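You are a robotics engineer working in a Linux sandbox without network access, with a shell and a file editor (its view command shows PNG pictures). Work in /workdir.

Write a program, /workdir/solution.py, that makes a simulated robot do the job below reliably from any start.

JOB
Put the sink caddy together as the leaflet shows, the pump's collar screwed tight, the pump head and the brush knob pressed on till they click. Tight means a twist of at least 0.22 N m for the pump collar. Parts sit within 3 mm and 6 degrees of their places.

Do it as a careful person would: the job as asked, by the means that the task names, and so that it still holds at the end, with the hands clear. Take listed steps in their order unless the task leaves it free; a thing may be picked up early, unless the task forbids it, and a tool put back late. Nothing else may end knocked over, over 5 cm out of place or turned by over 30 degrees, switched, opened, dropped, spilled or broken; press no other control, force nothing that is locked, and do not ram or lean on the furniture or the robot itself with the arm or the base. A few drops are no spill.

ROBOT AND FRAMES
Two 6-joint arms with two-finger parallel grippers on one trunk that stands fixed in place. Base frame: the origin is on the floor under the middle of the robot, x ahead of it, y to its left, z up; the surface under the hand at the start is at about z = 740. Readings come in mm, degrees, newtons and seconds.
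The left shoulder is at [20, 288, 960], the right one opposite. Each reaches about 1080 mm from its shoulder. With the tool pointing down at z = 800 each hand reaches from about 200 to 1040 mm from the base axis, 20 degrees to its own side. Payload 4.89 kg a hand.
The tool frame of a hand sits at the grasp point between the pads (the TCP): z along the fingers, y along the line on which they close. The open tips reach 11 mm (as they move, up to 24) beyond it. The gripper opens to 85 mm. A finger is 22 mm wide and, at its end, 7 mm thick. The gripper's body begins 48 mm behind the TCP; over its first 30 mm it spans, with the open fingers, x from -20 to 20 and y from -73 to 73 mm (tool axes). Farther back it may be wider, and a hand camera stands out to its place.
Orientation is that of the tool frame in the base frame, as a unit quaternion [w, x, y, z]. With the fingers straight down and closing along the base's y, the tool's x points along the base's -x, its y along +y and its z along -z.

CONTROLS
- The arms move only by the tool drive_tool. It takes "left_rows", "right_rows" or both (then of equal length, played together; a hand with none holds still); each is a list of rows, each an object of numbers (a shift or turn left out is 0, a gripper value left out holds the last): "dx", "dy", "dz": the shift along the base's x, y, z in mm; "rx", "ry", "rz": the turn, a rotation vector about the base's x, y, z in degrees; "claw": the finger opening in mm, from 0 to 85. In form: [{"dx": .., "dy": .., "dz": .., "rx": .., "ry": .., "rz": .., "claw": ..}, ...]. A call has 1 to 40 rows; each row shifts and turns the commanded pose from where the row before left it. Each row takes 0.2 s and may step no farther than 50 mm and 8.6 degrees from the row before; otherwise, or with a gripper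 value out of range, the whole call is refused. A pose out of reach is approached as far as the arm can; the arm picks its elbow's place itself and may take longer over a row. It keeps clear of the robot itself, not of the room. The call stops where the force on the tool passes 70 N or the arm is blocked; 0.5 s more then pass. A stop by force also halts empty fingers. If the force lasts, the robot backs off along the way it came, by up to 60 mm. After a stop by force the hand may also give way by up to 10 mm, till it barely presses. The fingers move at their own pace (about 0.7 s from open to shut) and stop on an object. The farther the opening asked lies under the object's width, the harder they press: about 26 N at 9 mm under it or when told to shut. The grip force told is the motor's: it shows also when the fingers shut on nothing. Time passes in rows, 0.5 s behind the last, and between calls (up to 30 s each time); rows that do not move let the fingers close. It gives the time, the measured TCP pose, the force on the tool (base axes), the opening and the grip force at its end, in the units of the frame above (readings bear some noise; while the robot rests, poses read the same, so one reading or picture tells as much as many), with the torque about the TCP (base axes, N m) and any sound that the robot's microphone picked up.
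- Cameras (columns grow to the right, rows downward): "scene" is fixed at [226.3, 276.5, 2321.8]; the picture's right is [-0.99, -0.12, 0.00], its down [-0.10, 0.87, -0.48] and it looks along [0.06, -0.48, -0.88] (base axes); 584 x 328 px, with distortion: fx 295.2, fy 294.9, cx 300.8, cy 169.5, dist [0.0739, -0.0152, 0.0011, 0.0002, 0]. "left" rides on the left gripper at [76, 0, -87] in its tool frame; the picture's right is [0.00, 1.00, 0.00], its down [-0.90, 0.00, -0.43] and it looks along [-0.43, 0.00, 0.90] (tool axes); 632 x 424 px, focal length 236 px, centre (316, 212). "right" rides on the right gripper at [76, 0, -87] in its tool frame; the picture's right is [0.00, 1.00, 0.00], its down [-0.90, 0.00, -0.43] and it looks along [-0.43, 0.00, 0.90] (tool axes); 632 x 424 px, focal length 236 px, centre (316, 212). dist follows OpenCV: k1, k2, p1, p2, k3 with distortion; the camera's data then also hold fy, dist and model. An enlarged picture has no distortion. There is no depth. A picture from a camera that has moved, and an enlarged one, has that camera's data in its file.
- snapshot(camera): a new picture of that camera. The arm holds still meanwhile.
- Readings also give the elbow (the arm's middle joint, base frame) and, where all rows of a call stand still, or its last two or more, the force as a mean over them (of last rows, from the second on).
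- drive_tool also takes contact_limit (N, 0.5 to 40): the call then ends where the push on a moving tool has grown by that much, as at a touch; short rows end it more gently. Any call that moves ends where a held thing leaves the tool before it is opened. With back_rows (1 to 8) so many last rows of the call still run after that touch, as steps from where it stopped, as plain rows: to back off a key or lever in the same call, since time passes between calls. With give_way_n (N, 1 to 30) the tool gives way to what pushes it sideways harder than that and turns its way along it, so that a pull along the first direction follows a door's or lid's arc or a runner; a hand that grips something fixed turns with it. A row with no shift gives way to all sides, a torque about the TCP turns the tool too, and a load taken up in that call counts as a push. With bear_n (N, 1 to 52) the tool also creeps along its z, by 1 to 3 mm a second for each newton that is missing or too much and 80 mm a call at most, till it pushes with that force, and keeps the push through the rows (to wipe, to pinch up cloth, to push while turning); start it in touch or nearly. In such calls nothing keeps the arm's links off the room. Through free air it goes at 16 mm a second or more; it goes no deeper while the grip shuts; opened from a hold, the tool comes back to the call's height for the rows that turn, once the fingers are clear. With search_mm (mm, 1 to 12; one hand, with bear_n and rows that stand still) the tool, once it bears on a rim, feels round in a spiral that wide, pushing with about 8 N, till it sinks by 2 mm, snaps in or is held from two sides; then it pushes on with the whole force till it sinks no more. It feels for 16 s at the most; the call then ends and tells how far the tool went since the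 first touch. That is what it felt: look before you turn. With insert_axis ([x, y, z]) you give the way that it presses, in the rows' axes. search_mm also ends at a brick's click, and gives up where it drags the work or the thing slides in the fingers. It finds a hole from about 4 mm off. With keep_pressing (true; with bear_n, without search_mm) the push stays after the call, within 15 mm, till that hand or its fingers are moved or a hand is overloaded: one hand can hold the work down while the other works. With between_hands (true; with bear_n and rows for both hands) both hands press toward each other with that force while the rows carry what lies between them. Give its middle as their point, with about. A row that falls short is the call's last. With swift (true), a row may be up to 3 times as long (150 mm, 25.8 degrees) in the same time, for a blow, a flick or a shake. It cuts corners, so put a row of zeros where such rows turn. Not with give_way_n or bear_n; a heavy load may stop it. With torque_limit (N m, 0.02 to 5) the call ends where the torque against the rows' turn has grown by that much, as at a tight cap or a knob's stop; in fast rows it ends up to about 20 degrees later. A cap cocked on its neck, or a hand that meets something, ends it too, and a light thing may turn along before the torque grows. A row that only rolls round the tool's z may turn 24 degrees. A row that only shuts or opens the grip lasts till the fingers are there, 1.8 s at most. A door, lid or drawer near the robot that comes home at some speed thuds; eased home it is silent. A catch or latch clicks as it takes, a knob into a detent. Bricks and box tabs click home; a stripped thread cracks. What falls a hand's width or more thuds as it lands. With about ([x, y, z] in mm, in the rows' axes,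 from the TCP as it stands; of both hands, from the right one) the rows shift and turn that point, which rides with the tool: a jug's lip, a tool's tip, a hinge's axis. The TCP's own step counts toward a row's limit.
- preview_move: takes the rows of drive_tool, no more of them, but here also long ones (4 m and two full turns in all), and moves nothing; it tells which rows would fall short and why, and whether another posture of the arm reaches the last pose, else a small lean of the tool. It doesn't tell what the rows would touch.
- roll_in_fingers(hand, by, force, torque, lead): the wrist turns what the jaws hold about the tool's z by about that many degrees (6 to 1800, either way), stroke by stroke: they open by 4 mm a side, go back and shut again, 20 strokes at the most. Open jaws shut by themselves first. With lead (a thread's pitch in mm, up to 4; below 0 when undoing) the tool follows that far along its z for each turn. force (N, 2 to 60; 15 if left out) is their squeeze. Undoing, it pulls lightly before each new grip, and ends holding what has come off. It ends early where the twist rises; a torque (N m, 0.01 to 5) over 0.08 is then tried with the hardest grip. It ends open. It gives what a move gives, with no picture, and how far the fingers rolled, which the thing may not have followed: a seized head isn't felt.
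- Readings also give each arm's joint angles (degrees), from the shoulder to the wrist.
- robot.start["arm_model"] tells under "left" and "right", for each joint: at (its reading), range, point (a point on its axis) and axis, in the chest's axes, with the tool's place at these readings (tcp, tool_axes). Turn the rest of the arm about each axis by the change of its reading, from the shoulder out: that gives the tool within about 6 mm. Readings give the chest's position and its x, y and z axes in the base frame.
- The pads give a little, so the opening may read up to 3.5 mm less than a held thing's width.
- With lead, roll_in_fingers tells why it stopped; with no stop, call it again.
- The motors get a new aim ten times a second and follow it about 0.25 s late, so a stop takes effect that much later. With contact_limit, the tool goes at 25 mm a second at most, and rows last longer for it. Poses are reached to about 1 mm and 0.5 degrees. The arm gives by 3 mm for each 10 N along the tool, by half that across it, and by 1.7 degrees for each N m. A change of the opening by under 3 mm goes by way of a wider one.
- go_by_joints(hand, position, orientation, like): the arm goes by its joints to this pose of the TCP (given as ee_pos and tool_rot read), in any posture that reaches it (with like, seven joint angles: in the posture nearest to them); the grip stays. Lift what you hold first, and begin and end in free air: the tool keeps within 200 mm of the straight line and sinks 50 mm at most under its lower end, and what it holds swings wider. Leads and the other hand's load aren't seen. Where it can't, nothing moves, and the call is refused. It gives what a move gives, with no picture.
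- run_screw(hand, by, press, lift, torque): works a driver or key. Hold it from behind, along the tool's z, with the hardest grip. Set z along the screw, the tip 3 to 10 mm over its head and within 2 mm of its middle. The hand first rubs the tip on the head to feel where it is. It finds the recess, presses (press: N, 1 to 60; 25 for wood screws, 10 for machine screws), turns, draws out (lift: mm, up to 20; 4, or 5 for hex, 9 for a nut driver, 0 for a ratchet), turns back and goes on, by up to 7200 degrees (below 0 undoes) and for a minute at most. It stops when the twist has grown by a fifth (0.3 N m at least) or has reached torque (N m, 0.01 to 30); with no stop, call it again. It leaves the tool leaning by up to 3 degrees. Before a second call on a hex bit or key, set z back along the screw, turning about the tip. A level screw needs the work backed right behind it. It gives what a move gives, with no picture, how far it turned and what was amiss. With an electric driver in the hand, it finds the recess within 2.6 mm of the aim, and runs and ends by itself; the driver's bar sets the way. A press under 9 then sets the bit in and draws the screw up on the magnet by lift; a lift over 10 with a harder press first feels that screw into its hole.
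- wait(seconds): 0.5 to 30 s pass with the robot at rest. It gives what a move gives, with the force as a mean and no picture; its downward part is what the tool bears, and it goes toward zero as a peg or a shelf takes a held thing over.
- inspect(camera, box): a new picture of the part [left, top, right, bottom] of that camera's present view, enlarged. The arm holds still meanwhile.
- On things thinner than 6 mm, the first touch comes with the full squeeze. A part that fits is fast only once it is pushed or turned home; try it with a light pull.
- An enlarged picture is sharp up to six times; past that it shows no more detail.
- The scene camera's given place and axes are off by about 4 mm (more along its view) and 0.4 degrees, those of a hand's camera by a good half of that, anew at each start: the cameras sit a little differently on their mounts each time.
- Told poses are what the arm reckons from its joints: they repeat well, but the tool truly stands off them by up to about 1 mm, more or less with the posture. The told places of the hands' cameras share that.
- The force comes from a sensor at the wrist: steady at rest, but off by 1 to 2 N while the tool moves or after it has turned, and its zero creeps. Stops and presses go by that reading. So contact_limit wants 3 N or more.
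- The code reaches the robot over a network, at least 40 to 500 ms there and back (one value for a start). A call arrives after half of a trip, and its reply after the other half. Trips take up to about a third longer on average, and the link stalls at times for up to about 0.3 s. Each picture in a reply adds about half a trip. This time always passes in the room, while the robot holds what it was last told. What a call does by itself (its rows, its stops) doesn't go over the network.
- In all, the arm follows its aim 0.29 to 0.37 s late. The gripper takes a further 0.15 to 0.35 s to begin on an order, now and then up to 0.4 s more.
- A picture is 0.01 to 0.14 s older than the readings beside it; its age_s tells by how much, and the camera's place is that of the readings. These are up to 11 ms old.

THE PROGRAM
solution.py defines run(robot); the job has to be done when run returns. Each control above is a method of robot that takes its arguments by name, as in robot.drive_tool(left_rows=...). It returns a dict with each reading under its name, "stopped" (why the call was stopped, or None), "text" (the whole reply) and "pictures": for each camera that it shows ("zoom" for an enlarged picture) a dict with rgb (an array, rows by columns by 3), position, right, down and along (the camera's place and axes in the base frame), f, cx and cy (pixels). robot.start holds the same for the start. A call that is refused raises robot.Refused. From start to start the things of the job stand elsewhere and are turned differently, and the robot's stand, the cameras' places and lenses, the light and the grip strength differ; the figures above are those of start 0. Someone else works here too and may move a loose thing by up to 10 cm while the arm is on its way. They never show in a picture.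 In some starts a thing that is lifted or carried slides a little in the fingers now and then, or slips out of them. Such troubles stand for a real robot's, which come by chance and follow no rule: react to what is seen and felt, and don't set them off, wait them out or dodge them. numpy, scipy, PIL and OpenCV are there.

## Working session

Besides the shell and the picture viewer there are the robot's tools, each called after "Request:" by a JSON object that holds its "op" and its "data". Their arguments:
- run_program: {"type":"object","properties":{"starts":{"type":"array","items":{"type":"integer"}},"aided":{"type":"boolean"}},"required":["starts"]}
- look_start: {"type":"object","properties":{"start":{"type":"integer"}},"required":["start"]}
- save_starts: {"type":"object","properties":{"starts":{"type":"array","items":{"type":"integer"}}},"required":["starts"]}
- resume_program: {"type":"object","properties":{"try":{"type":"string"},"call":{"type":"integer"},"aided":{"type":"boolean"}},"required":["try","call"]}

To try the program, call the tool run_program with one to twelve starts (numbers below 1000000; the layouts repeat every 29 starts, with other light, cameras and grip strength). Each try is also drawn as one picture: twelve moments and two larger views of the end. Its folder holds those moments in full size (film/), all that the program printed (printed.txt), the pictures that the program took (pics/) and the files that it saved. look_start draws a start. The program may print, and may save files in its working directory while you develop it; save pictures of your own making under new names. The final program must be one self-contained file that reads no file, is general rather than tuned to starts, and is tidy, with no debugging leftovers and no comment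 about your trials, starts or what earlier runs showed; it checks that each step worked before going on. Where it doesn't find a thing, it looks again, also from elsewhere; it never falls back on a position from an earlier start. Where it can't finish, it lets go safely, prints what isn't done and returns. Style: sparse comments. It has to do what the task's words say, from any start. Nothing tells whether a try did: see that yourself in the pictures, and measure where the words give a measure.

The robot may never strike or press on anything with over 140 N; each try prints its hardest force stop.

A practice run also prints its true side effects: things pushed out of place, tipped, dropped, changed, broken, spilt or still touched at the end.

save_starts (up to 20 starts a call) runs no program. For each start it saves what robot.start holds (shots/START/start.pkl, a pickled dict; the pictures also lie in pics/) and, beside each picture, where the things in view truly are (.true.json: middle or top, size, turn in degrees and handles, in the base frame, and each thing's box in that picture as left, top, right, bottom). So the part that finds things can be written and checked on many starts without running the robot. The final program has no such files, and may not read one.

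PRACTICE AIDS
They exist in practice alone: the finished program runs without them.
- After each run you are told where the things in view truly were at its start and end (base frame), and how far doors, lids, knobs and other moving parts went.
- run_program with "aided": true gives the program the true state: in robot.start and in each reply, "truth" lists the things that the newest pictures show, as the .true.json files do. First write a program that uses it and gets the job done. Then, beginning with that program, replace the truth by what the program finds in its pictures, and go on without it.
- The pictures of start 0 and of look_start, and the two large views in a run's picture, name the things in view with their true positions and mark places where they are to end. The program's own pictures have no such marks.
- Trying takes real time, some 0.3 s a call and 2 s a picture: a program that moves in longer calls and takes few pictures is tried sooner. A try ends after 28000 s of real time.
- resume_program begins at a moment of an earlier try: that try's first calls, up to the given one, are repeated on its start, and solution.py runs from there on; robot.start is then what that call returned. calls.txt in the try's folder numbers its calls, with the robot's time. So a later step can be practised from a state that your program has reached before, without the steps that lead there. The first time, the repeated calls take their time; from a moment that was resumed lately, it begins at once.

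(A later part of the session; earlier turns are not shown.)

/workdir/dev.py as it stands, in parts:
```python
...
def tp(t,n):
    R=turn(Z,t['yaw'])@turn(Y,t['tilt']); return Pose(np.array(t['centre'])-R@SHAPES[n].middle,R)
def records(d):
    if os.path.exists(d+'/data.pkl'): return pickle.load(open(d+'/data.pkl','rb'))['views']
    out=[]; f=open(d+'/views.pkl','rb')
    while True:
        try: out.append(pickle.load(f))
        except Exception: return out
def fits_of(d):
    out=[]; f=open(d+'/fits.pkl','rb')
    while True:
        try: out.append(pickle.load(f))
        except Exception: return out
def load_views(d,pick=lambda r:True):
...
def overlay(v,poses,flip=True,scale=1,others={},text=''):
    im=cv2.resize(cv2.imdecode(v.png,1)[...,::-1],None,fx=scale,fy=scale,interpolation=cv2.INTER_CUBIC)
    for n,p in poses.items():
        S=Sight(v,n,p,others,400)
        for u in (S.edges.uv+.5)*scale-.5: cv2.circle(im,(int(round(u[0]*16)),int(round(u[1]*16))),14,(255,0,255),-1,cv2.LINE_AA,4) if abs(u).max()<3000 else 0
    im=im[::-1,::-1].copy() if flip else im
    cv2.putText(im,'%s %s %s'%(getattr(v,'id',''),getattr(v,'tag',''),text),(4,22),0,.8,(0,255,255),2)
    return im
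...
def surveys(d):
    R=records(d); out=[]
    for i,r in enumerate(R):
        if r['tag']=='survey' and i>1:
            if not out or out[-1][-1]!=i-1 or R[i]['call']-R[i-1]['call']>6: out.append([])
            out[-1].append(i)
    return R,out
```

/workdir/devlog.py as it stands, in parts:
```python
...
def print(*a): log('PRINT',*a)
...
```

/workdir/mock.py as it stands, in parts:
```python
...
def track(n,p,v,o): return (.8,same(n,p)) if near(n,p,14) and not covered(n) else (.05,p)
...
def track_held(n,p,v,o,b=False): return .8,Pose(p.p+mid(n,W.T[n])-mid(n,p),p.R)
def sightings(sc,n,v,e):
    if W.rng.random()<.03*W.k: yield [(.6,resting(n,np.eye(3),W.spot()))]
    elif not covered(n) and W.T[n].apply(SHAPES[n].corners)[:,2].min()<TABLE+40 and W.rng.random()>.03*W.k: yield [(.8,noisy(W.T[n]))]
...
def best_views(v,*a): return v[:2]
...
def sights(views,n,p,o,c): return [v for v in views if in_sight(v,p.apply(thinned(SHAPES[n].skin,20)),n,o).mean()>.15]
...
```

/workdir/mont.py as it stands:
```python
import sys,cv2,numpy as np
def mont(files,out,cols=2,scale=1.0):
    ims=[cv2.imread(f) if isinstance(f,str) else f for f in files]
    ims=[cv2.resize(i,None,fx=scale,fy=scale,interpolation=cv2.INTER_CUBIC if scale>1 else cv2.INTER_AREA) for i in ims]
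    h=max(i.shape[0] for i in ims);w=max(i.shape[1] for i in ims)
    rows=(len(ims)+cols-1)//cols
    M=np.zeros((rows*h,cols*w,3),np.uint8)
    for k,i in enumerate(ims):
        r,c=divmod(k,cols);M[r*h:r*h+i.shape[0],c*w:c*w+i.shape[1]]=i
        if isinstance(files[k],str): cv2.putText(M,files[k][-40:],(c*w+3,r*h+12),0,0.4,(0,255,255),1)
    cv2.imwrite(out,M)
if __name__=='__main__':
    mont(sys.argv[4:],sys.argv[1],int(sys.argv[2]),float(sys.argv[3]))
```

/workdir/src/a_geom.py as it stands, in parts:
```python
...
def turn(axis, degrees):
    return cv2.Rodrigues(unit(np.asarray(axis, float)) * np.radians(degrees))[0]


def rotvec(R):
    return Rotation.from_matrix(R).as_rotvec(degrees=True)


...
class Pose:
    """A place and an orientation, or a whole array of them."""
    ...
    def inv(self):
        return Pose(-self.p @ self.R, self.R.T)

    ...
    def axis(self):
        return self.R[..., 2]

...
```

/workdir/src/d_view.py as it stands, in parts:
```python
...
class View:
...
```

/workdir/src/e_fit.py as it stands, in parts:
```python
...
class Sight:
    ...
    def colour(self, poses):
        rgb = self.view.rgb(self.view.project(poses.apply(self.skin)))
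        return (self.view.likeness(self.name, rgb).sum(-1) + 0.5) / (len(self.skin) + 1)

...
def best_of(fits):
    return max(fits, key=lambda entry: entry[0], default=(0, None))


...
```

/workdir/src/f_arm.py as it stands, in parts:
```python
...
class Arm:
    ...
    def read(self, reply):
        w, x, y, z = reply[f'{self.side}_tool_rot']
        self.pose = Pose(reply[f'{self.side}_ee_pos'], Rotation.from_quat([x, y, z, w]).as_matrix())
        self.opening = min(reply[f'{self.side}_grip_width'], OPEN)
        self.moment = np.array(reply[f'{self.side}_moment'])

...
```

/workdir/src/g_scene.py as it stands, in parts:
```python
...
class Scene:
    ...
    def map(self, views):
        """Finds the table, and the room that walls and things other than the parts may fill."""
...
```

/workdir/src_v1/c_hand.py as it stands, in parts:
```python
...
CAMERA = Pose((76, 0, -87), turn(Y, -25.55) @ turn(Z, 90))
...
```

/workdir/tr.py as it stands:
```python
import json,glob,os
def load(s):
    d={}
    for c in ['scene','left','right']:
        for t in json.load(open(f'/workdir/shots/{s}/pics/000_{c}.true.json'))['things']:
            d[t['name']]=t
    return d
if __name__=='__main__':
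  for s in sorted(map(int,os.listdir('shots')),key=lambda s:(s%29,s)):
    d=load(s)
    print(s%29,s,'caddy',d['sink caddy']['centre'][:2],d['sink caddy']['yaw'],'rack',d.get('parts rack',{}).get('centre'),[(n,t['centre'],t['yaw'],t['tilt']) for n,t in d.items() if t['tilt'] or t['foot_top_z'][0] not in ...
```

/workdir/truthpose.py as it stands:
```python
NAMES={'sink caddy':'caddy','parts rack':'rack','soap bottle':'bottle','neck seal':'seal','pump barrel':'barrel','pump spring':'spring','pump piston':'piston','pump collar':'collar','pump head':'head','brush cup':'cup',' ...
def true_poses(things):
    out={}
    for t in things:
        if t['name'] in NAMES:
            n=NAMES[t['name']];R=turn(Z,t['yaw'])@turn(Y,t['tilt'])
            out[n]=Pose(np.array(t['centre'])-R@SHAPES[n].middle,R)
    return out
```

```bash
cd /workdir; cut -c1-150 runs/054_start359/log.txt | head -40; sed -n '/== head/,$p' runs/054_start362/log.txt | cut -c1-170 | head -90
```

```text
42/76 survey 24 [0.95, 0.92]
42/76  find caddy [1085.2   17.1    0.3] t0 y83 err [272.2  96.1   0. ] tilt 0
42/76  find rack [894.1 119.6  -0.3] t0 y-90 err(old) [-0.9  0.6 -0.3] tilt 0
42/76  track fin v6,19,8,4 q0.82 [856.4  94.5  20.7] t0 y-90 err [-0.6  0.5 -1. ] tilt 0 dyaw -0
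42/76  find fin [856.4  94.5  20.7] t0 y-90 err [-0.6  0.5 -1. ] tilt 0 dyaw -0
42/76  find bottle [953.1 -66.8  -1. ] t0 y-30 err [-0.9  0.2 -1. ] tilt 0 dyaw -0
42/76  find brush [ 965.6 -177.3   -0.5] t0 y0 err [-1.4 -0.3 -0.3] tilt 0
42/76  find knob [658.5 -28.   -0. ] t0 y0 err [-1.5  1.  -0. ] tilt 0
42/76  find grid [ 641.1 -183.7   -0.5] t0 y85 err [-0.9  0.3 -0.5] tilt 0 dyaw -0
42/76  find head [716.   78.7  -0.5] t0 y-90 err [-0.5  0.7 -0.5] tilt 0 dyaw -0
42/76  find seal [675.4 129.   -0.2] t0 y0 err [-0.6  1.  -0.2] tilt 0
42/76  find piston [661.4 126.2   7.9] t95 y12 err [-0.3  1.  -0.4] tilt 93
42/76  find cup [ 795.5 -265.8   -0.5] t0 y0 err [-1.5  0.2 -0.4] tilt 0
42/76  track barrel v6,19,8 q0.65 [925.2  94.2  21.5] t0 y-90 err [ 0.2  0.2 -0.5] tilt 0
42/76  find barrel [925.2  94.2  21.5] t0 y-90 err [ 0.2  0.2 -0.5] tilt 0
42/76  find collar [629.6 187.5   0.1] t0 y0 err [-1.4  0.5  0.6] tilt 0
42/76  find spring [814.1 186.9  -0.3] t0 y0 err [-0.9  0.9 -0.6] tilt 0
42/76 == bottle
42/76  plan bottle 1.5 False
47/114  track bottle v26,27 q0.72 [953.3 -67.    0. ] t0 y-29 err [-0.7 -0.   0. ] tilt 0 dyaw 1
47/114  plan bottle 1.5 False
47/114  pick bottle right tilt 30 w52 open74 cost 0.8
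50/125  seen bottle v28 q0.62 [ 0.2 -0.6 -0.1]
56/140  held bottle v29 q0.65 d [-0.1  0.1  0.2] r [-0.1  0.   0. ] err [-0.  -0.   0.3] tilt 0 dyaw 1
59/152  held bottle v30 q0.67 d [-0.1  0.  -0.2] r [-0.   0.1  0. ] err [-0.1 -0.   0.6] tilt 0 dyaw 1
61/157   feel 4 False left [ 0.2 -0.1  1.3] F [ 0.2 -0.1  2.7] foot -0.2
65/166 == bottle
65/166  plan bottle 0.0 False
71/197  track bottle v31,32 q0.74 [727.6 280.4   0.2] t0 y61 err [-0.4  0.4  0.2] tilt 0 dyaw 1
71/197  tumbled bottle q0.74 [727.6 280.4   0.2] t0 y61 err [-0.4  0.4  0.2] tilt 0 dyaw 1
71/197  plan bottle 0.0 False
71/197  pick bottle left tilt 0 w52 open74 cost 0.0
74/211  seen bottle v33 q0.82 [ 0.3  0.1 -0. ]
79/223  held bottle v34 q0.65 d [-0.3 -0.  -0. ] r [ 0. -0.  0.] err [ 0.5  0.7 -0.1] tilt 0 dyaw 0
81/226  held bottle v35 q0.66 d [-0.1 -0.  -0. ] r [ 0.  -0.1  0. ] err [0.5 0.7 0.5] tilt 0 dyaw 0
84/232   feel 4 True left [0.7 0.6 1.9] F [ 0.5 -0.1 -0.2] foot 0.4
88/240 == bottle
88/240  plan bottle 0.1 False
92/251  track bottle v36,37 q0.77 [728.4 280.4   0.3] t0 y-30 err [-0.6  0.4  0.3] tilt 0 dyaw 0
92/251  tumbled bottle q0.77 [728.4 280.4   0.3] t0 y-30 err [-0.6  0.4  0.3] tilt 0 dyaw 0
270/686 == head
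270/686  plan head 0.5 True
274/694  track piston v76,77 q0.90 [732.  -38.5 116.6] t0 y15 err [-0.   0.5  0.6] tilt 0
278/705  track head v78,79 q0.78 [645.3 418.9   0.6] t0 y3 err [-0.   0.4  0.6] tilt 0 dyaw -0
278/705  plan head 0.5 True
278/705  pick head left tilt 0 w26 open48 cost 0.4
281/711  seen head v80 q0.80 [ 0.3  0.  -0. ]
286/722     at [645.1 418.9 785.3] axis [  -0.4   -0.2 -100. ] F [-0.3 -0.2 -1.1] M [ 5. -3. -3.] held [645.  419.2  16.8] t0 y3
287/722  held head v81 q0.81 d [-0.3  0.  -0. ] r [-0.  -0.  -0.1] err [-0.3  0.4  0.8] tilt 0 dyaw -0
288/732     at [732.1 -38.4 951. ] axis [  -0.2   -0.4 -100. ] F [ 2.7 -2.1  0.8] M [41. 37.  0.] held [732.  -38.5 182.6] t0 y85
289/733     at [732.  -38.3 951.1] axis [  -0.2   -0.4 -100. ] F [ 2.7 -2.4  0.5] M [46. 37. -2.] held [731.9 -38.4 182.7] t0 y85
290/733  held head v82 q0.45 d [-0.4 -0.1  2.3] r [-0.9  9.8 -8.8] err [ 2.4  0.2 -3.1] tilt 1 dyaw -2
290/733  seen piston v82 q0.80 [0. 0. 0.]
291/735     at [726.7 -37.1 940.3] axis [ 16.8  -5.2 -98.4] F [ 1.6 -2.  -0.4] M [39. 19. -1.] held [732.2 -38.8 170.1] t0 y84
292/738     at [726.7 -37.7 931.4] axis [ 16.9  -4.9 -98.4] F [ 0.2 -0.6  0.5] M [8. 4. 2.] held [732.2 -39.3 161.2] t0 y85
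292/738   feel 4 True left [ 0.1 -0.9  6.2] F [ 0.2 -0.6  0.5] foot 161.2
293/742   ! snap stopped in row 21 (left hand): the force on the tool changed by as much as was asked; the 
293/742     at [726.4 -37.2 923.9] axis [ 16.7  -4.9 -98.5] F [-0.7  0.4  2.1] M [-2.  4.  0.] held [731.8 -38.8 153.7] t0 y85
293/742   feel 13 True left [-0.3  0.5 11.7] F [-0.7  0.4  2.1] foot 153.7
294/744     at [726.5 -37.2 924. ] axis [ 16.7  -4.9 -98.5] F [-1.1 -0.1  1.1] M [ 4. -3.  2.] held [731.9 -38.8 153.8] t0 y85
295/747     at [727.  -37.4 924.1] axis [ 17.4  -5.4 -98.3] F [0.  0.3 2.7] M [ 1. 15.  0.] held [732.7 -39.2 153.9] t1 y85
295/747   feel 14 True left [ 0.3  0.3 12.9] F [0.  0.3 2.7] foot 153.9
296/749     at [726.6 -37.2 924.3] axis [ 16.5  -4.5 -98.5] F [0.  0.5 1.2] M [-2.  3. -1.] held [732.  -38.7 154.1] t0 y85
297/750     at [725.5 -36.1 924.5] axis [ 16.6  -5.5 -98.5] F [ 0.6 -0.2  1.1] M [-1.  5.  1.] held [730.9 -37.9 154.3] t0 y85
297/750   feel 6 False left [-0.4  0.7 -0.1] F [ 0.6 -0.2  1.1] foot 154.3
305/763  track head v83,84 q0.80 [732.2 -39.1 156.8] t4 y86 err [-0.1  0.1  1.7] tilt 4 dyaw 0
305/763  check head OK [ 1.  -0.4  1.8]
305/763 == cup
305/763  plan cup 1.0 True
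311/793  track caddy v85,86 q0.91 [739.1  43.7   0.1] t0 y84 err [ 0.1 -0.3 -0.2] tilt 0
315/805  track cup v87,88 q0.65 [ 877.5 -212.8    0. ] t0 y0 err [0.5 0.2 0.1] tilt 0
315/805  plan cup 1.0 True
315/805  pick cup right tilt 15 w56 open78 cost 0.3
318/813  seen cup v89 q0.00 [-0.3  0.4 -0. ]
318/813 PRINT cup: the cup has moved
355/879 survey 21 [0.97, 0.97]
355/879  track cup v103,105,95,101 q0.51 [737.7  32.6   0. ] t0 y84 err [-161.3  157.6    0.1] tilt 0
355/879  find cup [737.7  32.7  34.1] t180 y180 err [-161.3  157.7   -2. ] tilt 0
355/879 == cup
355/879  plan cup inf True
359/920  track cup v111,112 q0.52 [738.   32.9  36.2] t180 y180 err [-161.   157.9    0.1] tilt 0
359/920  tumbled cup q0.52 [738.   32.9  36.2] t180 y180 err [-161.   157.9    0.1] tilt 0
359/920  plan cup inf True
359/920 PRINT cup: no way to grasp the cup
395/992 survey 21 [0.97, 0.97]
395/992  track cup v115,128,121 q0.73 [739.8  31.4   3.6] t8 y85 err [-161.4  157.4    3.5] tilt 0
395/992  find cup [ 898.  -125.4   -1. ] t0 y0 err [-1.  -0.4 -0.9] tilt 0
395/992 == cup
395/992  plan cup 1.0 True
399/1011  track caddy v134,135 q0.92 [739.3  43.7   0. ] t0 y84 err [ 0.3 -0.3 -0.3] tilt 0
403/1021  track cup v136,137 q0.59 [ 898.7 -125.5    0. ] t0 y0 err [-0.3 -0.5  0.1] tilt 0
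403/1021  tumbled cup q0.59 [ 898.7 -125.5    0. ] t0 y0 err [-0.3 -0.5  0.1] tilt 0
403/1021  plan cup 1.0 True
403/1021  pick cup right tilt 15 w56 open78 cost 0.3
406/1034  seen cup v138 q0.65 [ 0.5 -0.1 -0. ]
412/1046  held cup v139 q0.64 d [-0.2 -0.2  0.3] r [ 0.   0.1 -0. ] err [-0.1 -0.3 -0.2] tilt 0
414/1056  held cup v140 q0.70 d [ 0. -0. -0.] r [ 0.   0.1 -0. ] err [ 0.4  0.2 -0.2] tilt 0
414/1056  seen caddy v140 q0.93 [ 0.3 -0.2  0. ]
416/1061   feel 4 False left [ 0.3 -0.2 -0.6] F [ 0.4 -0.2 -0.7] foot 16.4
424/1075  track cup v141,142 q0.73 [738.2  32.   11.4] t0 y-60 err [0.2 0.  0.5] tilt 0
424/1075  tumbled cup q0.73 [738.2  32.   11.4] t0 y-60 err [0.2 0.  0.5] tilt 0
424/1075  check cup OK [ 0.2 -0.   0.4]
424/1075 == brush
424/1075  plan brush 0.9 True
428/1092  track brush v143,144 q0.71 [847.2 -59.1   0. ] t0 y0 err [-0.8 -0.1  0.2] tilt 0
428/1092  plan brush 0.9 True
428/1092  pick brush right tilt 0 w45 open67 cost 0.1
431/1101  seen brush v145 q0.68 [ 0.5 -0.  -0. ]
436/1112  held brush v146 q0.67 d [-0.6 -0.2 -0. ] r [-0.  0.  0.] err [ 0.2 -0.5  0.7] tilt 0
438/1117  held brush v147 q0.73 d [-0.2 -0.   0.1] r [-0.  0.  0.] err [ 0.8 -0.6 -0.5] tilt 0
438/1117  seen cup v147 q0.65 [ 0.6 -0.6 -0. ]
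440/1124   feel 4 False left [ 0.1 -0.  -1.3] F [ 0.4  0.1 -0.4] foot 19.7
448/1139  track brush v148,149 q0.76 [736.7  32.2  14.8] t0 y45 err [ 0.7  0.2 -0. ] tilt 0
448/1139  check brush BAD [-1.8  0.7 -0.2]
448/1139 == brush
455/1166  track brush v150,151 q0.74 [736.4  32.6  15.9] t0 y45 err [0.4 0.6 1.1] tilt 0
455/1166  tumbled brush q0.74 [736.4  32.6  15.9] t0 y45 err [0.4 0.6 1.1] tilt 0
455/1166  check brush BAD [-1.9  0.5  0.9]
455/1166  plan brush 1.4 True
459/1180  track brush v152,153 q0.71 [736.5  32.6  15.2] t0 y45 err [0.5 0.6 0.4] tilt 0
459/1180  tumbled brush q0.71 [736.5  32.6  15.2] t0 y45 err [0.5 0.6 0.4] tilt 0
459/1180  plan brush 1.4 True
459/1180  pick brush left tilt 0 w12 open34 cost 0.7
462/1194  seen brush v154 q0.75 [0.1 0.2 0. ]
467/1205  held brush v155 q0.79 d [-0.2 -0.  -0. ] r [-0.  0.  0.] err [0.5 0.7 0.6] tilt 0
469/1207  held brush v156 q0.79 d [-0.1  0.  -0. ] r [-0.  0. -0.] err [ 0.8 -0.1  0.8] tilt 0
469/1207  seen cup v156 q0.69 [ 0.5 -0.1  0. ]
472/1217   feel 4 False left [0.  0.  1.8] F [0.3 0.  0.6] foot 15.3
480/1231  track brush v157,158 q0.71 [738.5  32.2  15.7] t0 y-60 err [-0.5  0.2  0.9] tilt 0
480/1231  tumbled brush q0.71 [738.5  32.2  15.7] t0 y-60 err [-0.5  0.2  0.9] tilt 0
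```

```bash
cd /workdir && export OMP_NUM_THREADS=1; sed -n '/check fin/,$p' runs/054_start362/log.txt | cut -c1-170 | head -50; cat > t55.py <<'E'
exec(open('dev.py').read())
d='runs/054_start359'; R,S=surveys(d); ids=S[0]; V=[v for v in load_views(d,lambda r:r['id'] in ids) if v.f<600]; T=R[ids[-1]]['truth']
sc=Scene(); sc.map(V); _f=fit
def fit(*a,**k):
    r=_f(*a,**k); print('   fit %.2f'%r[0],r[1].p,'%.0f'%r[1].yaw,[v.id for v in a[2]]); return r
for f in sightings(sc,'caddy',V,None): print([(round(float(q),2),p.p) for q,p in f]); break
t=tp(T['caddy'],'caddy'); B=best_views(V,'caddy',t,{}); print(track('caddy',t,B,{})[0],[s.colour(t) for s in sights(B,'caddy',t,{},300)])
p=best_of(f)[1]; A=best_views(V,'caddy',p,{})
ims=[overlay(v,{'caddy':p}) for v in (A*2)[:2]]+[overlay(B[0],{'caddy':t})]
d='runs/054_start362'; F=fits_of(d)
for v in load_views(d,lambda r:r['id'] in (81,82,83)): ims.append(overlay(v,{n:Pose(*p) for k,n,vs,q,p in F if v.id in vs and n=='head'}))
cv2.imwrite('o.png',cv2.resize(np.vstack([np.hstack(ims[:3]),np.hstack(ims[3:])]),None,fx=.8,fy=.8,interpolation=cv2.INTER_AREA))
E
python t55.py
```

```text
630/1599  check fin OK [-0.7  0.3  0.1]
630/1599 == head
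636/1622  track head v211,212 q0.84 [732.5 -39.6 155.8] t3 y86 err [ 0.3 -0.5  0.5] tilt 3 dyaw 0
636/1622  tumbled head q0.84 [732.5 -39.6 155.8] t3 y86 err [ 0.3 -0.5  0.5] tilt 3 dyaw 0
636/1622  check head OK [ 1.3 -0.8  0.8]
636/1622 == knob
642/1650  track knob v213,214 q0.78 [737.1  32.7  62.1] t0 y-60 err [0.1 0.7 1.1] tilt 0
642/1650  tumbled knob q0.78 [737.1  32.7  62.1] t0 y-60 err [0.1 0.7 1.1] tilt 0
642/1650  check knob OK [-1.1  0.7  1.1]
644/1666 PRINT done
644/1666 END real 1597 cpu 284 MB 288 views 215
   fit 0.33 [ 789.91 -139.91  739.51] 78 [16, 23, 4, 18]
   fit 0.31 [ 795.77 -141.24  739.72] 82 [16, 23, 4, 18]
   fit 0.20 [ 774.5  -145.99  738.84] 168 [16, 23, 4, 18]
   fit 0.31 [ 786.55 -163.75  739.58] -97 [16, 23, 4, 18]
   fit 0.22 [ 796.08 -153.13  739.63] -6 [16, 23, 4, 18]
   fit 0.36 [1092.92 -228.27  739.99] -175 [21, 18, 6]
   fit 0.33 [1137.68 -191.74  739.89] -165 [21, 18, 6]
   fit 0.35 [1129.46 -186.15  739.89] -80 [21, 18, 6]
   fit 0.37 [1127.61 -209.49  739.8 ] 15 [21, 18, 6]
   fit 0.34 [1143.93 -195.98  739.85] 102 [21, 18, 6]
   fit 0.37 [1097.12   26.22  740.24] -95 [6, 21, 8, 19]
   fit 0.38 [1080.16  -19.42  740.86] -96 [6, 21, 8, 19]
   fit 0.37 [1154.31  -16.21  739.9 ] -16 [6, 21, 8, 19]
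   fit 0.40 [1085.69   17.01  739.86] 83 [6, 21, 8, 19]
   fit 0.35 [1136.28  -28.49  739.64] 151 [6, 21, 8, 19]
   fit 0.30 [1045.77  502.95  740.59] -1 [9, 7]
   fit 0.25 [1042.2   511.86  740.43] -7 [9, 7]
   fit 0.24 [1045.13  536.01  740.59] 90 [9, 7]
   fit 0.26 [1083.89  502.12  740.81] 180 [9, 7]
   fit 0.26 [1045.44  542.29  740.39] -90 [9, 7]
   fit 0.07 [ 699.38 -159.45  740.47] -173 [14, 25, 4, 16]
   fit 0.14 [ 767.13 -166.92  740.81] -170 [14, 25, 4, 16]
   fit 0.16 [ 775.19 -169.2   740.85] -74 [14, 25, 4, 16]
   fit 0.12 [ 763.88 -157.07  740.41] 16 [14, 25, 4, 16]
   fit 0.13 [ 775.85 -146.82  740.12] 116 [14, 25, 4, 16]
   fit 0.05 [867.25 788.87 740.51] 49 [11]
   fit 0.06 [871.93 773.34 739.94] 67 [11]
   fit 0.03 [863.03 775.92 740.37] 122 [11]
   fit 0.06 [850.3  765.27 740.94] -132 [11]
   fit 0.04 [867.4  764.2  740.73] -53 [11]
[(0.31, array([ 795.77, -141.24,  739.72])), (0.37, array([1127.61, -209.49,  739.8 ])), (0.4, array([1085.69,   17.01,  739.86])), (0.21, array([1045.44,  542.29,  740.39])), (0.16, array([ 775.19, -169.2 ,  740.85])), (-0.16, array([850.3 , 765.27, 740.94]))]
   fit 0.80 [812.28 -78.61 739.18] -102 [4, 19, 21, 6]
0.8021564538159045 [np.float32(0.4848075), np.float32(0.37509874), np.float32(0.44280025), np.float32(0.44888732)]
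```

View /workdir/o.png

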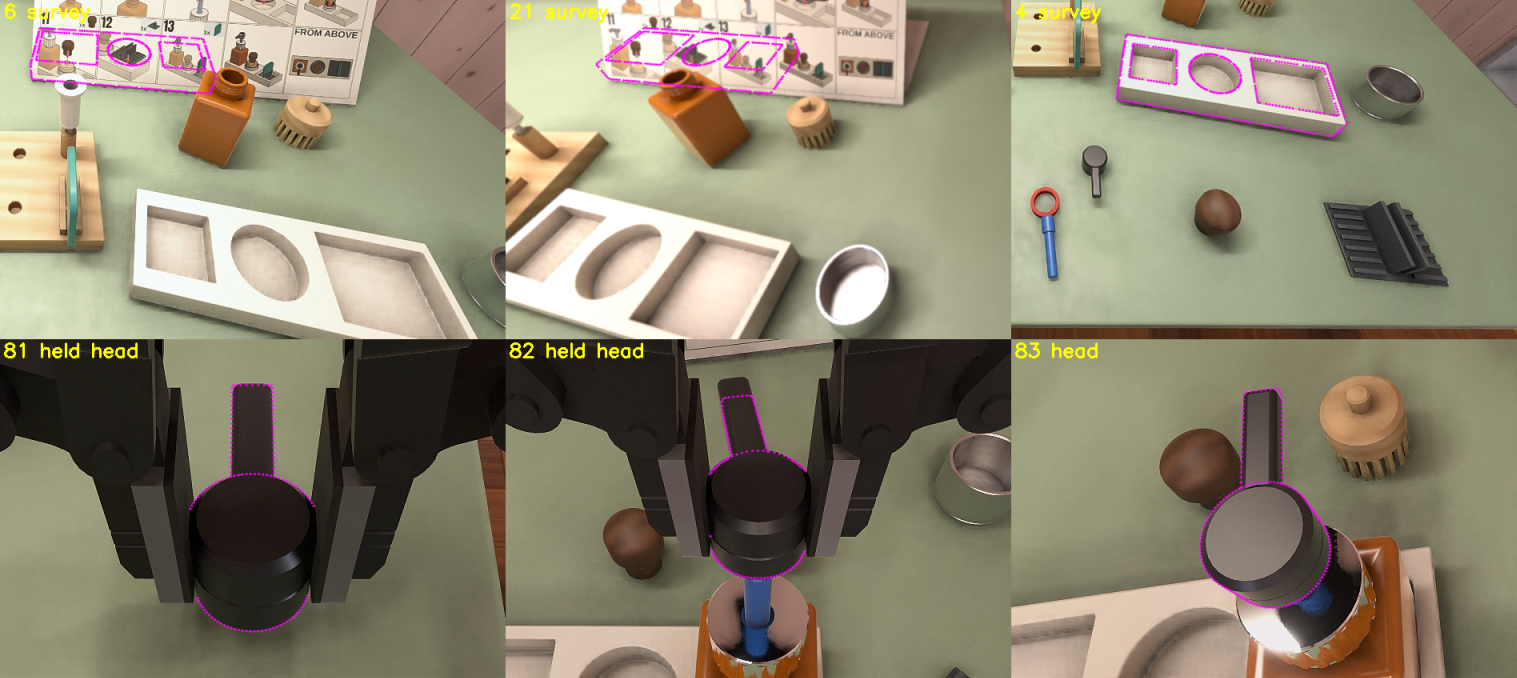

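```bash
cd /workdir && export OMP_NUM_THREADS=1; cat > t56.py <<'E'
exec(open('dev.py').read())
d='runs/054_start362'; R=records(d); M={r['side']:Pose(*r['tool']).inv()@Pose(*r['camera']) for r in R}
v82=load_views(d,lambda r:r['id']==82)[0]
def V(i):
    j=json.load(open(f'runs/053_start362/pics/{i}_zoom.json')); bgr=cv2.imread(f'runs/053_start362/pics/{i}_zoom.png'); j['rgb']=bgr[...,::-1]
    Rr=Rotation.from_matrix(np.array([j[k] for k in ('right','down','along')]).T@CAMERA.R.T).as_matrix(); tool=Pose(np.array(j['position'])-Rr@CAMERA.p,Rr)
    v=View(j,tool,M['left'],85,v82.table_tint); v.png=cv2.imencode('.png',j['rgb'])[1]; v.id=i; return v
ids=[int(f.split('/')[-1][:3]) for f in sorted(glob.glob('runs/053_start362/pics/*zoom.png'))]
for i in ids:
    if 300<i<455: v=V(i); print(i,v.tool.p,100*v.tool.axis[:2])
g=Pose((733,-39,896),turn(Z,85)); c=Pose((731,-39,845))
for a,b in ((365,367),(398,400),(405,407),(431,433),(438,440),(464,466),(496,498),(689,691)):
    if a not in ids or b not in ids: continue
    W=[V(a),V(b)]; q,p=fit('head',[g],W,{},(5,5,3,8,8,6)); qc,pc=fit('collar',[c],W,{'head':p},(3,3,2,0,0,0))
    print(a,'q%.2f'%q,p.p,'lean',np.degrees(p.axis[:2]),'collar %.2f'%qc,pc.p)
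ims=[cv2.resize(overlay(V(i),{}),(380,255),interpolation=cv2.INTER_AREA) for i in ids if 310<i<385][-15:]; ims+=[0*ims[0]]*(15-len(ims))
cv2.imwrite('o.png',np.vstack([np.hstack(ims[k:k+5]) for k in (0,5,10)]))
# the held fit
o={k:Pose(*p) for k,p in R[82]['poses'].items()}; g=Pose(*R[82]['held']['head']); _r=refine
def refine(*a):
    q,p=_r(*a); print('  q%.2f'%q,(p.p-g.p)@v82.tool.R,rotvec(p.R@g.R.T)@v82.tool.R); return q,p
print(track_held('head',g,v82,o)[0]); T=tp(dict(R[82]['truth']['head'],tilt=0),'head'); print('true',(T.p-g.p)@v82.tool.R,rotvec(T.R@g.R.T)@v82.tool.R); fit('head',[T],[v82],o,(2,2,2,1,1,3))
E
python t56.py
```

```text
327 [754.08 -29.41 930.71] [23.    8.85]
329 [789.49  45.79 922.44] [-0.03  0.22]
331 [749.99  30.86 946.13] [-0.04  0.2 ]
333 [752.78 -92.64 946.02] [-0.05  0.2 ]
336 [637.73 349.36 887.18] [33.48 -1.  ]
338 [680.23 464.44 898.68] [33.48 -1.04]
341 [646.15 419.76 827.68] [0.29 0.3 ]
347 [645.83 418.73 784.47] [-0.56  0.14]
351 [732.23 -38.03 949.95] [-0.   -0.69]
364 [745.47 -37.42 974.96] [-0.85 -0.03]
366 [781.71 -31.14 977.73] [ -2.56 -42.15]
372 [768.33 -36.45 983.39] [26.03  0.38]
374 [783.92 -48.37 978.95] [ 0.72 42.18]
379 [771.05  19.66 984.23] [25.47 -0.14]
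382 [770.65 -96.31 983.23] [25.47 -0.1 ]
385 [738.95 -39.81 979.15] [-7.09  1.73]
398 [739.09 -95.47 973.72] [-0.35  0.18]
400 [791.41  15.74 974.04] [-0.33  0.19]
405 [771.25 -94.08 986.28] [25.32  0.04]
407 [772.16  20.71 984.29] [25.33  0.05]
412 [768.39  19.07 982.13] [25.68  0.  ]
414 [771.5  -95.83 982.75] [25.69 -0.  ]
418 [741.02 -38.83 979.69] [-8.56  0.81]
431 [745.24 -36.97 975.63] [-1.04 -0.14]
433 [780.85 -29.97 978.34] [ -2.2  -42.14]
438 [773.28 -95.78 983.41] [25.36  0.04]
440 [770.86  21.24 985.39] [25.33  0.07]
445 [770.61  19.71 984.91] [25.55 -0.25]
447 [770.92 -96.27 983.12] [25.57 -0.23]
450 [740.5  -38.08 979.8 ] [-8.42  0.63]
398 q0.80 [734.   -38.19 895.62] lean [ 4.65 -0.17] collar 0.38 [731.09 -38.09 845.03]
405 q0.72 [733.14 -36.02 893.89] lean [ 4.57 -0.28] collar 0.40 [730.42 -36.05 843.11]
431 q0.76 [733.8  -38.12 895.75] lean [4.35 0.45] collar 0.52 [731.01 -38.18 845.99]
438 q0.75 [733.21 -35.96 894.41] lean [ 4.72 -0.01] collar 0.44 [730.49 -36.24 843.8 ]
464 q0.78 [733.92 -38.41 895.75] lean [ 4.94 -0.63] collar 0.50 [731.18 -38.16 845.64]
496 q0.68 [733.7  -38.48 896.1 ] lean [5.05 0.97] collar 0.48 [731.14 -38.42 845.57]
689 q0.78 [734.5  -38.84 895.37] lean [ 4.85 -0.18] collar 0.49 [731.5  -38.33 845.48]
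  q0.43 [-0.09  0.02  0.01] [-0.   -0.    2.87]
  q0.44 [-0.28  0.03  0.29] [-0.02 -0.01  3.26]
  q0.62 [-1.04  0.12  1.4 ] [-0.5   0.21 -9.73]
  q0.51 [ 0.11 -0.43 -0.05] [ -0.33   0.38 -10.1 ]
  q0.70 [-0.39 -0.07  2.29] [-0.9   9.83 -8.82]
0.45299661148299064
true [ 0.23 -0.86  1.66] [  0.07  -0.26 -10.23]
  q0.58 [-1.59 -0.17  2.17] [ 0.8  -0.51 -9.91]
```

View /workdir/o.png

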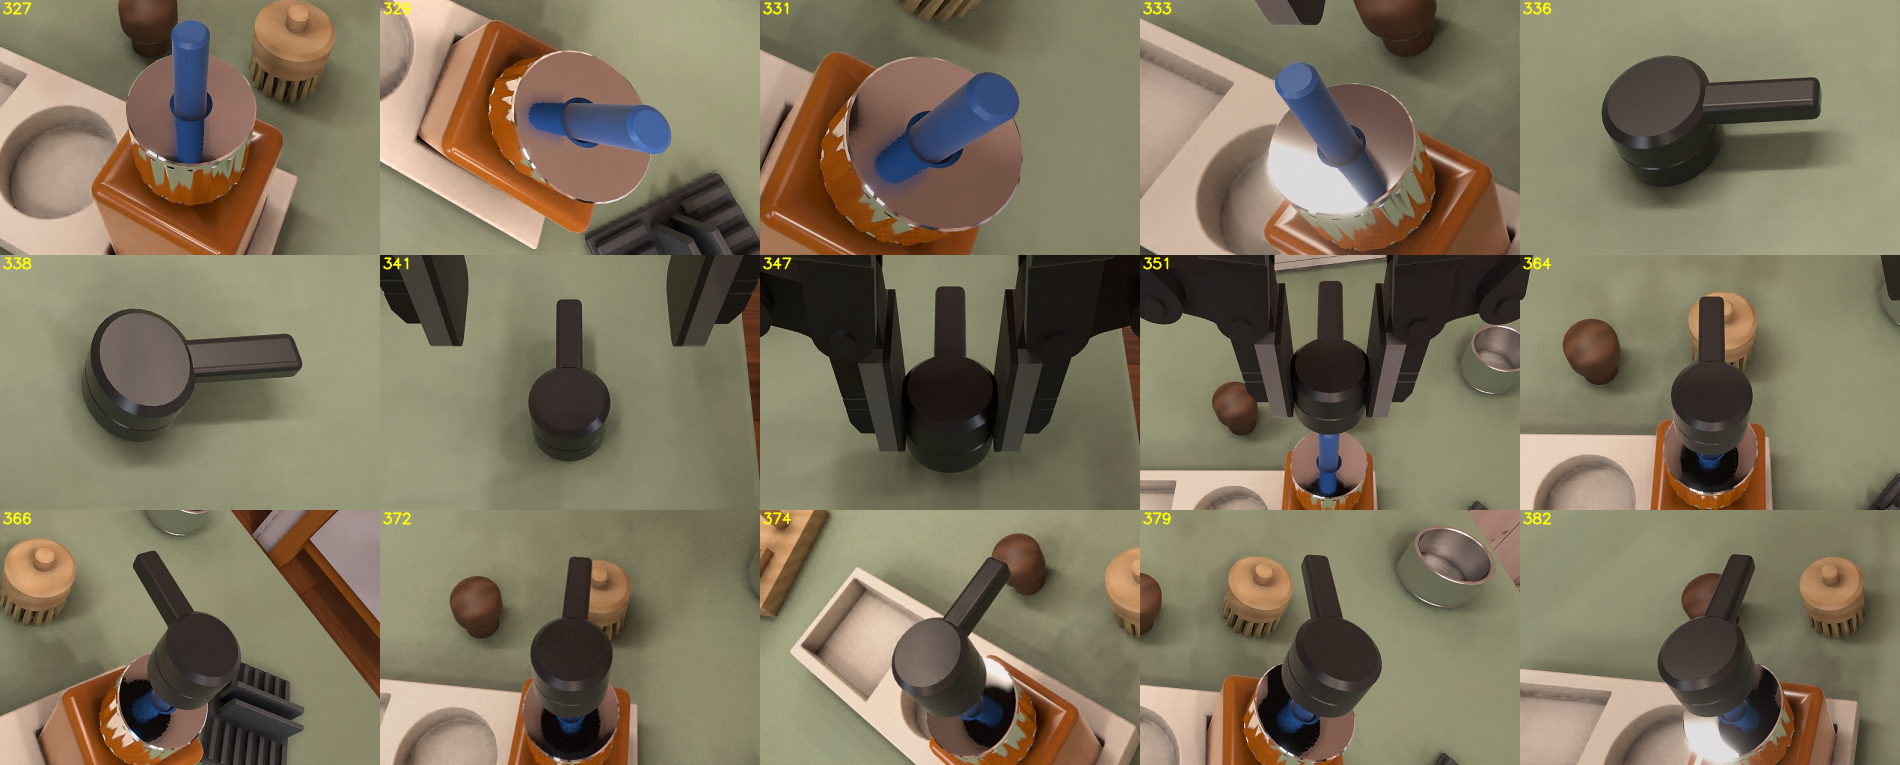

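```bash
cd /workdir && grep -c "check head OK" runs/0[345]*/log.txt | awk -F: '{s+=$2; n+=($2>0)} END{print s,n}'; for f in $(grep -l "check head BAD" runs/0[345]*/log.txt); do echo $f $(grep "check head" $f | sed 's/.*check head //' | tr -s ' ' | head -9 | tr '\n' ' '); done; grep -h "held head" runs/0[345]*/log.txt | awk '{q=substr($5,2)+0; if(q<0.55) print}' | cut -c1-140 | head -30; sed -n 255,345p runs/053_start362/calls.txt | awk '{printf "%s:%s ",$1,substr($4,1,1)}'
```

```text
161 83
runs/032_start174/log.txt OK [-0.9 -0.5 1.5] BAD [-1.6 0.1 1.3] OK [-1.9 -0.1 -0.2]
runs/034_start217/log.txt BAD [2. 0.2 0.6] BAD [2.2 0.4 0.8] OK [1.3 0.6 0.2] OK [1.7 0.4 0.3]
runs/035_start226/log.txt BAD [ 0.7 -2.2 0.3] BAD [ 0.7 -2. 0.8] OK [ 0.1 -0.1 0.7] OK [-0.1 0.1 0.8]
runs/037_start254/log.txt OK [ 0.1 -0.3 0.6] BAD [-0.2 2.6 0.7] OK [0.1 0.2 0.6] OK [0.3 0. 0.2]
runs/039_start279/log.txt BAD [3. 0.5 0.8] BAD [1.8 0.9 0.9] OK [1.2 0.4 0.4] BAD [1.3 0.4 1.2] OK [0.9 0.8 0.7] OK [1. 0.5 0.9]
runs/039_start284/log.txt BAD [-0.2 -1.9 0.7] OK [ 0.6 -1.5 -0.1] OK [ 0.7 -1.3 -0.2]
runs/040_start293/log.txt BAD [-2.1 -1.5 0.6] BAD [-2.1 -1.6 0.8] OK [-1.5 0. 0.7]
runs/041_start334/log.txt BAD [0.1 2. 1.2] BAD [0.2 1.9 0.6] OK [0.8 0.8 0.6] OK [0.7 1. 0.7] OK [0.8 1.1 0.7]
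runs/043_start340/log.txt BAD [ 0.5 -0.4 -0.3] BAD [ 0.5 -0.4 -0.1] OK [0.5 0.1 0.1]
runs/043_start341/log.txt BAD [-0.6 0.7 1.2] OK [-0.7 1.3 0.8] OK [-0.2 0.6 0.8]
runs/044_start346/log.txt OK [ 0. -0.7 0.9] BAD [-0.2 -2.2 0.3] OK [-0.1 -0.7 0.6] OK [-0.1 -0.6 0.6]
400/973  held head v139 q0.50 d [-0.1 -0.   0.1] r [-0.   0.  -0.3] err [ 3.  -0.7  0.9] tilt 0 dyaw 13
433/1200  held head v142 q0.53 d [-0.1  0.   0. ] r [ 0.   0.  -0.2] err [0.3 0.4 0.9] tilt 1 dyaw 2
647/1607  held head v230 q0.21 d [ 0.5  0.1 -0.4] r [-0.2  0.8 -0.7] err [3.1 2.5 1.1] tilt 1 dyaw 1
652/1613  held head v231 q0.41 d [-0. -0. -0.] r [ 0.1  0.  -0.4] err [3.3 2.3 1.2] tilt 1 dyaw 1
670/1640  held head v232 q0.39 d [ 0. -0. -0.] r [ 0.  0. -0.] err [3.  2.1 1.3] tilt 1 dyaw 1
688/1668  held head v233 q0.54 d [ 0.  0. -0.] r [-0.1  0.  -0. ] err [3.9 2.6 0.3] tilt 1 dyaw 1
760/1793  held head v282 q0.53 d [-3.2  0.4  1.1] r [-0.7 -1.8  9.6] err [ 0.7 -0.3  0.4] tilt 1 dyaw 2
565/1452  held head v209 q0.25 d [-0.4  0.1 -0.1] r [ 0.2 -0.   1. ] err [-0.5 -0.4 -0.7] tilt 90 dyaw -0
595/1562  held head v217 q0.43 d [-0.1 -0.1  0.1] r [0.5 0.  0.3] err [-0.3 -0.2  1.4] tilt 2 dyaw -1
654/1567  held head v242 q0.49 d [0.1 0.  0. ] r [ 0. -0.  0.] err [-0.4  0.1 -0.2] tilt 90 dyaw 4
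628/1431  held head v229 q0.42 d [-2.7 -0.6  1.2] r [ 1.1 -0.5 -1.2] err [ 1.1 -0.6 -2.8] tilt 91 dyaw -1
630/1436  held head v230 q0.51 d [-0.2  0.6  0.2] r [-7.1  1.2 -6. ] err [ 5.1 -1.4 -0.1] tilt 2 dyaw 9
475/1135  held head v167 q0.48 d [-2.1  0.1  0.1] r [-0.1 -0.2  1.1] err [2.2 2.6 0.1] tilt 1 dyaw 12
640/1647  held head v243 q0.53 d [ 0.5 -0.  -1.2] r [ 2.7 -0.1  8.5] err [-0.6  0.2 -0.4] tilt 180 dyaw -0
687/1814  held head v255 q0.54 d [ 1.8  0.5 -2.8] r [0.3 5.5 0.6] err [-1.1  1.2  2.1] tilt 90 dyaw 20
689/1820  held head v256 q0.50 d [-0.  -0.1 -0. ] r [ 0.2 -0.  -1. ] err [ 1.1  1.8 -0.6] tilt 5 dyaw -0
290/772  held head v82 q0.44 d [4.  0.  0.1] r [-1.4 -0.9 -1.9] err [-0.2 -0.4 -0.8] tilt 5 dyaw 1
290/733  held head v82 q0.45 d [-0.4 -0.1  2.3] r [-0.9  9.8 -8.8] err [ 2.4  0.2 -3.1] tilt 1 dyaw -2
255:d 256:d 257:d 258:d 259:d 260:d 261:d 262:d 263:d 264:d 265:d 266:d 267:d 268:d 269:d 270:d 271:d 272:d 273:d 274:d 275:d 276:d 277:d 278:d 279:d 280:d 281:d 282:d 283:d 284:i 285:d 286:i 287:d 288:i 289:d 290:i 291:d 292:i 293:d 294:i 295:d 296:d 297:i 298:d 299:d 300:d 301:d 302:d 303:i 304:d 305:d 306:i 307:d 308:d 309:d 310:d 311:d 312:d 313:d 314:d 315:d 316:d 317:d 318:d 319:i 320:d 321:i 322:d 323:d 324:d 325:d 326:i 327:d 328:i 329:d 330:d 331:d 332:d 333:i 334:d 335:i 336:d 337:d 338:i 339:d 340:d 341:d 342:d 343:d 344:d 345:d 
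```

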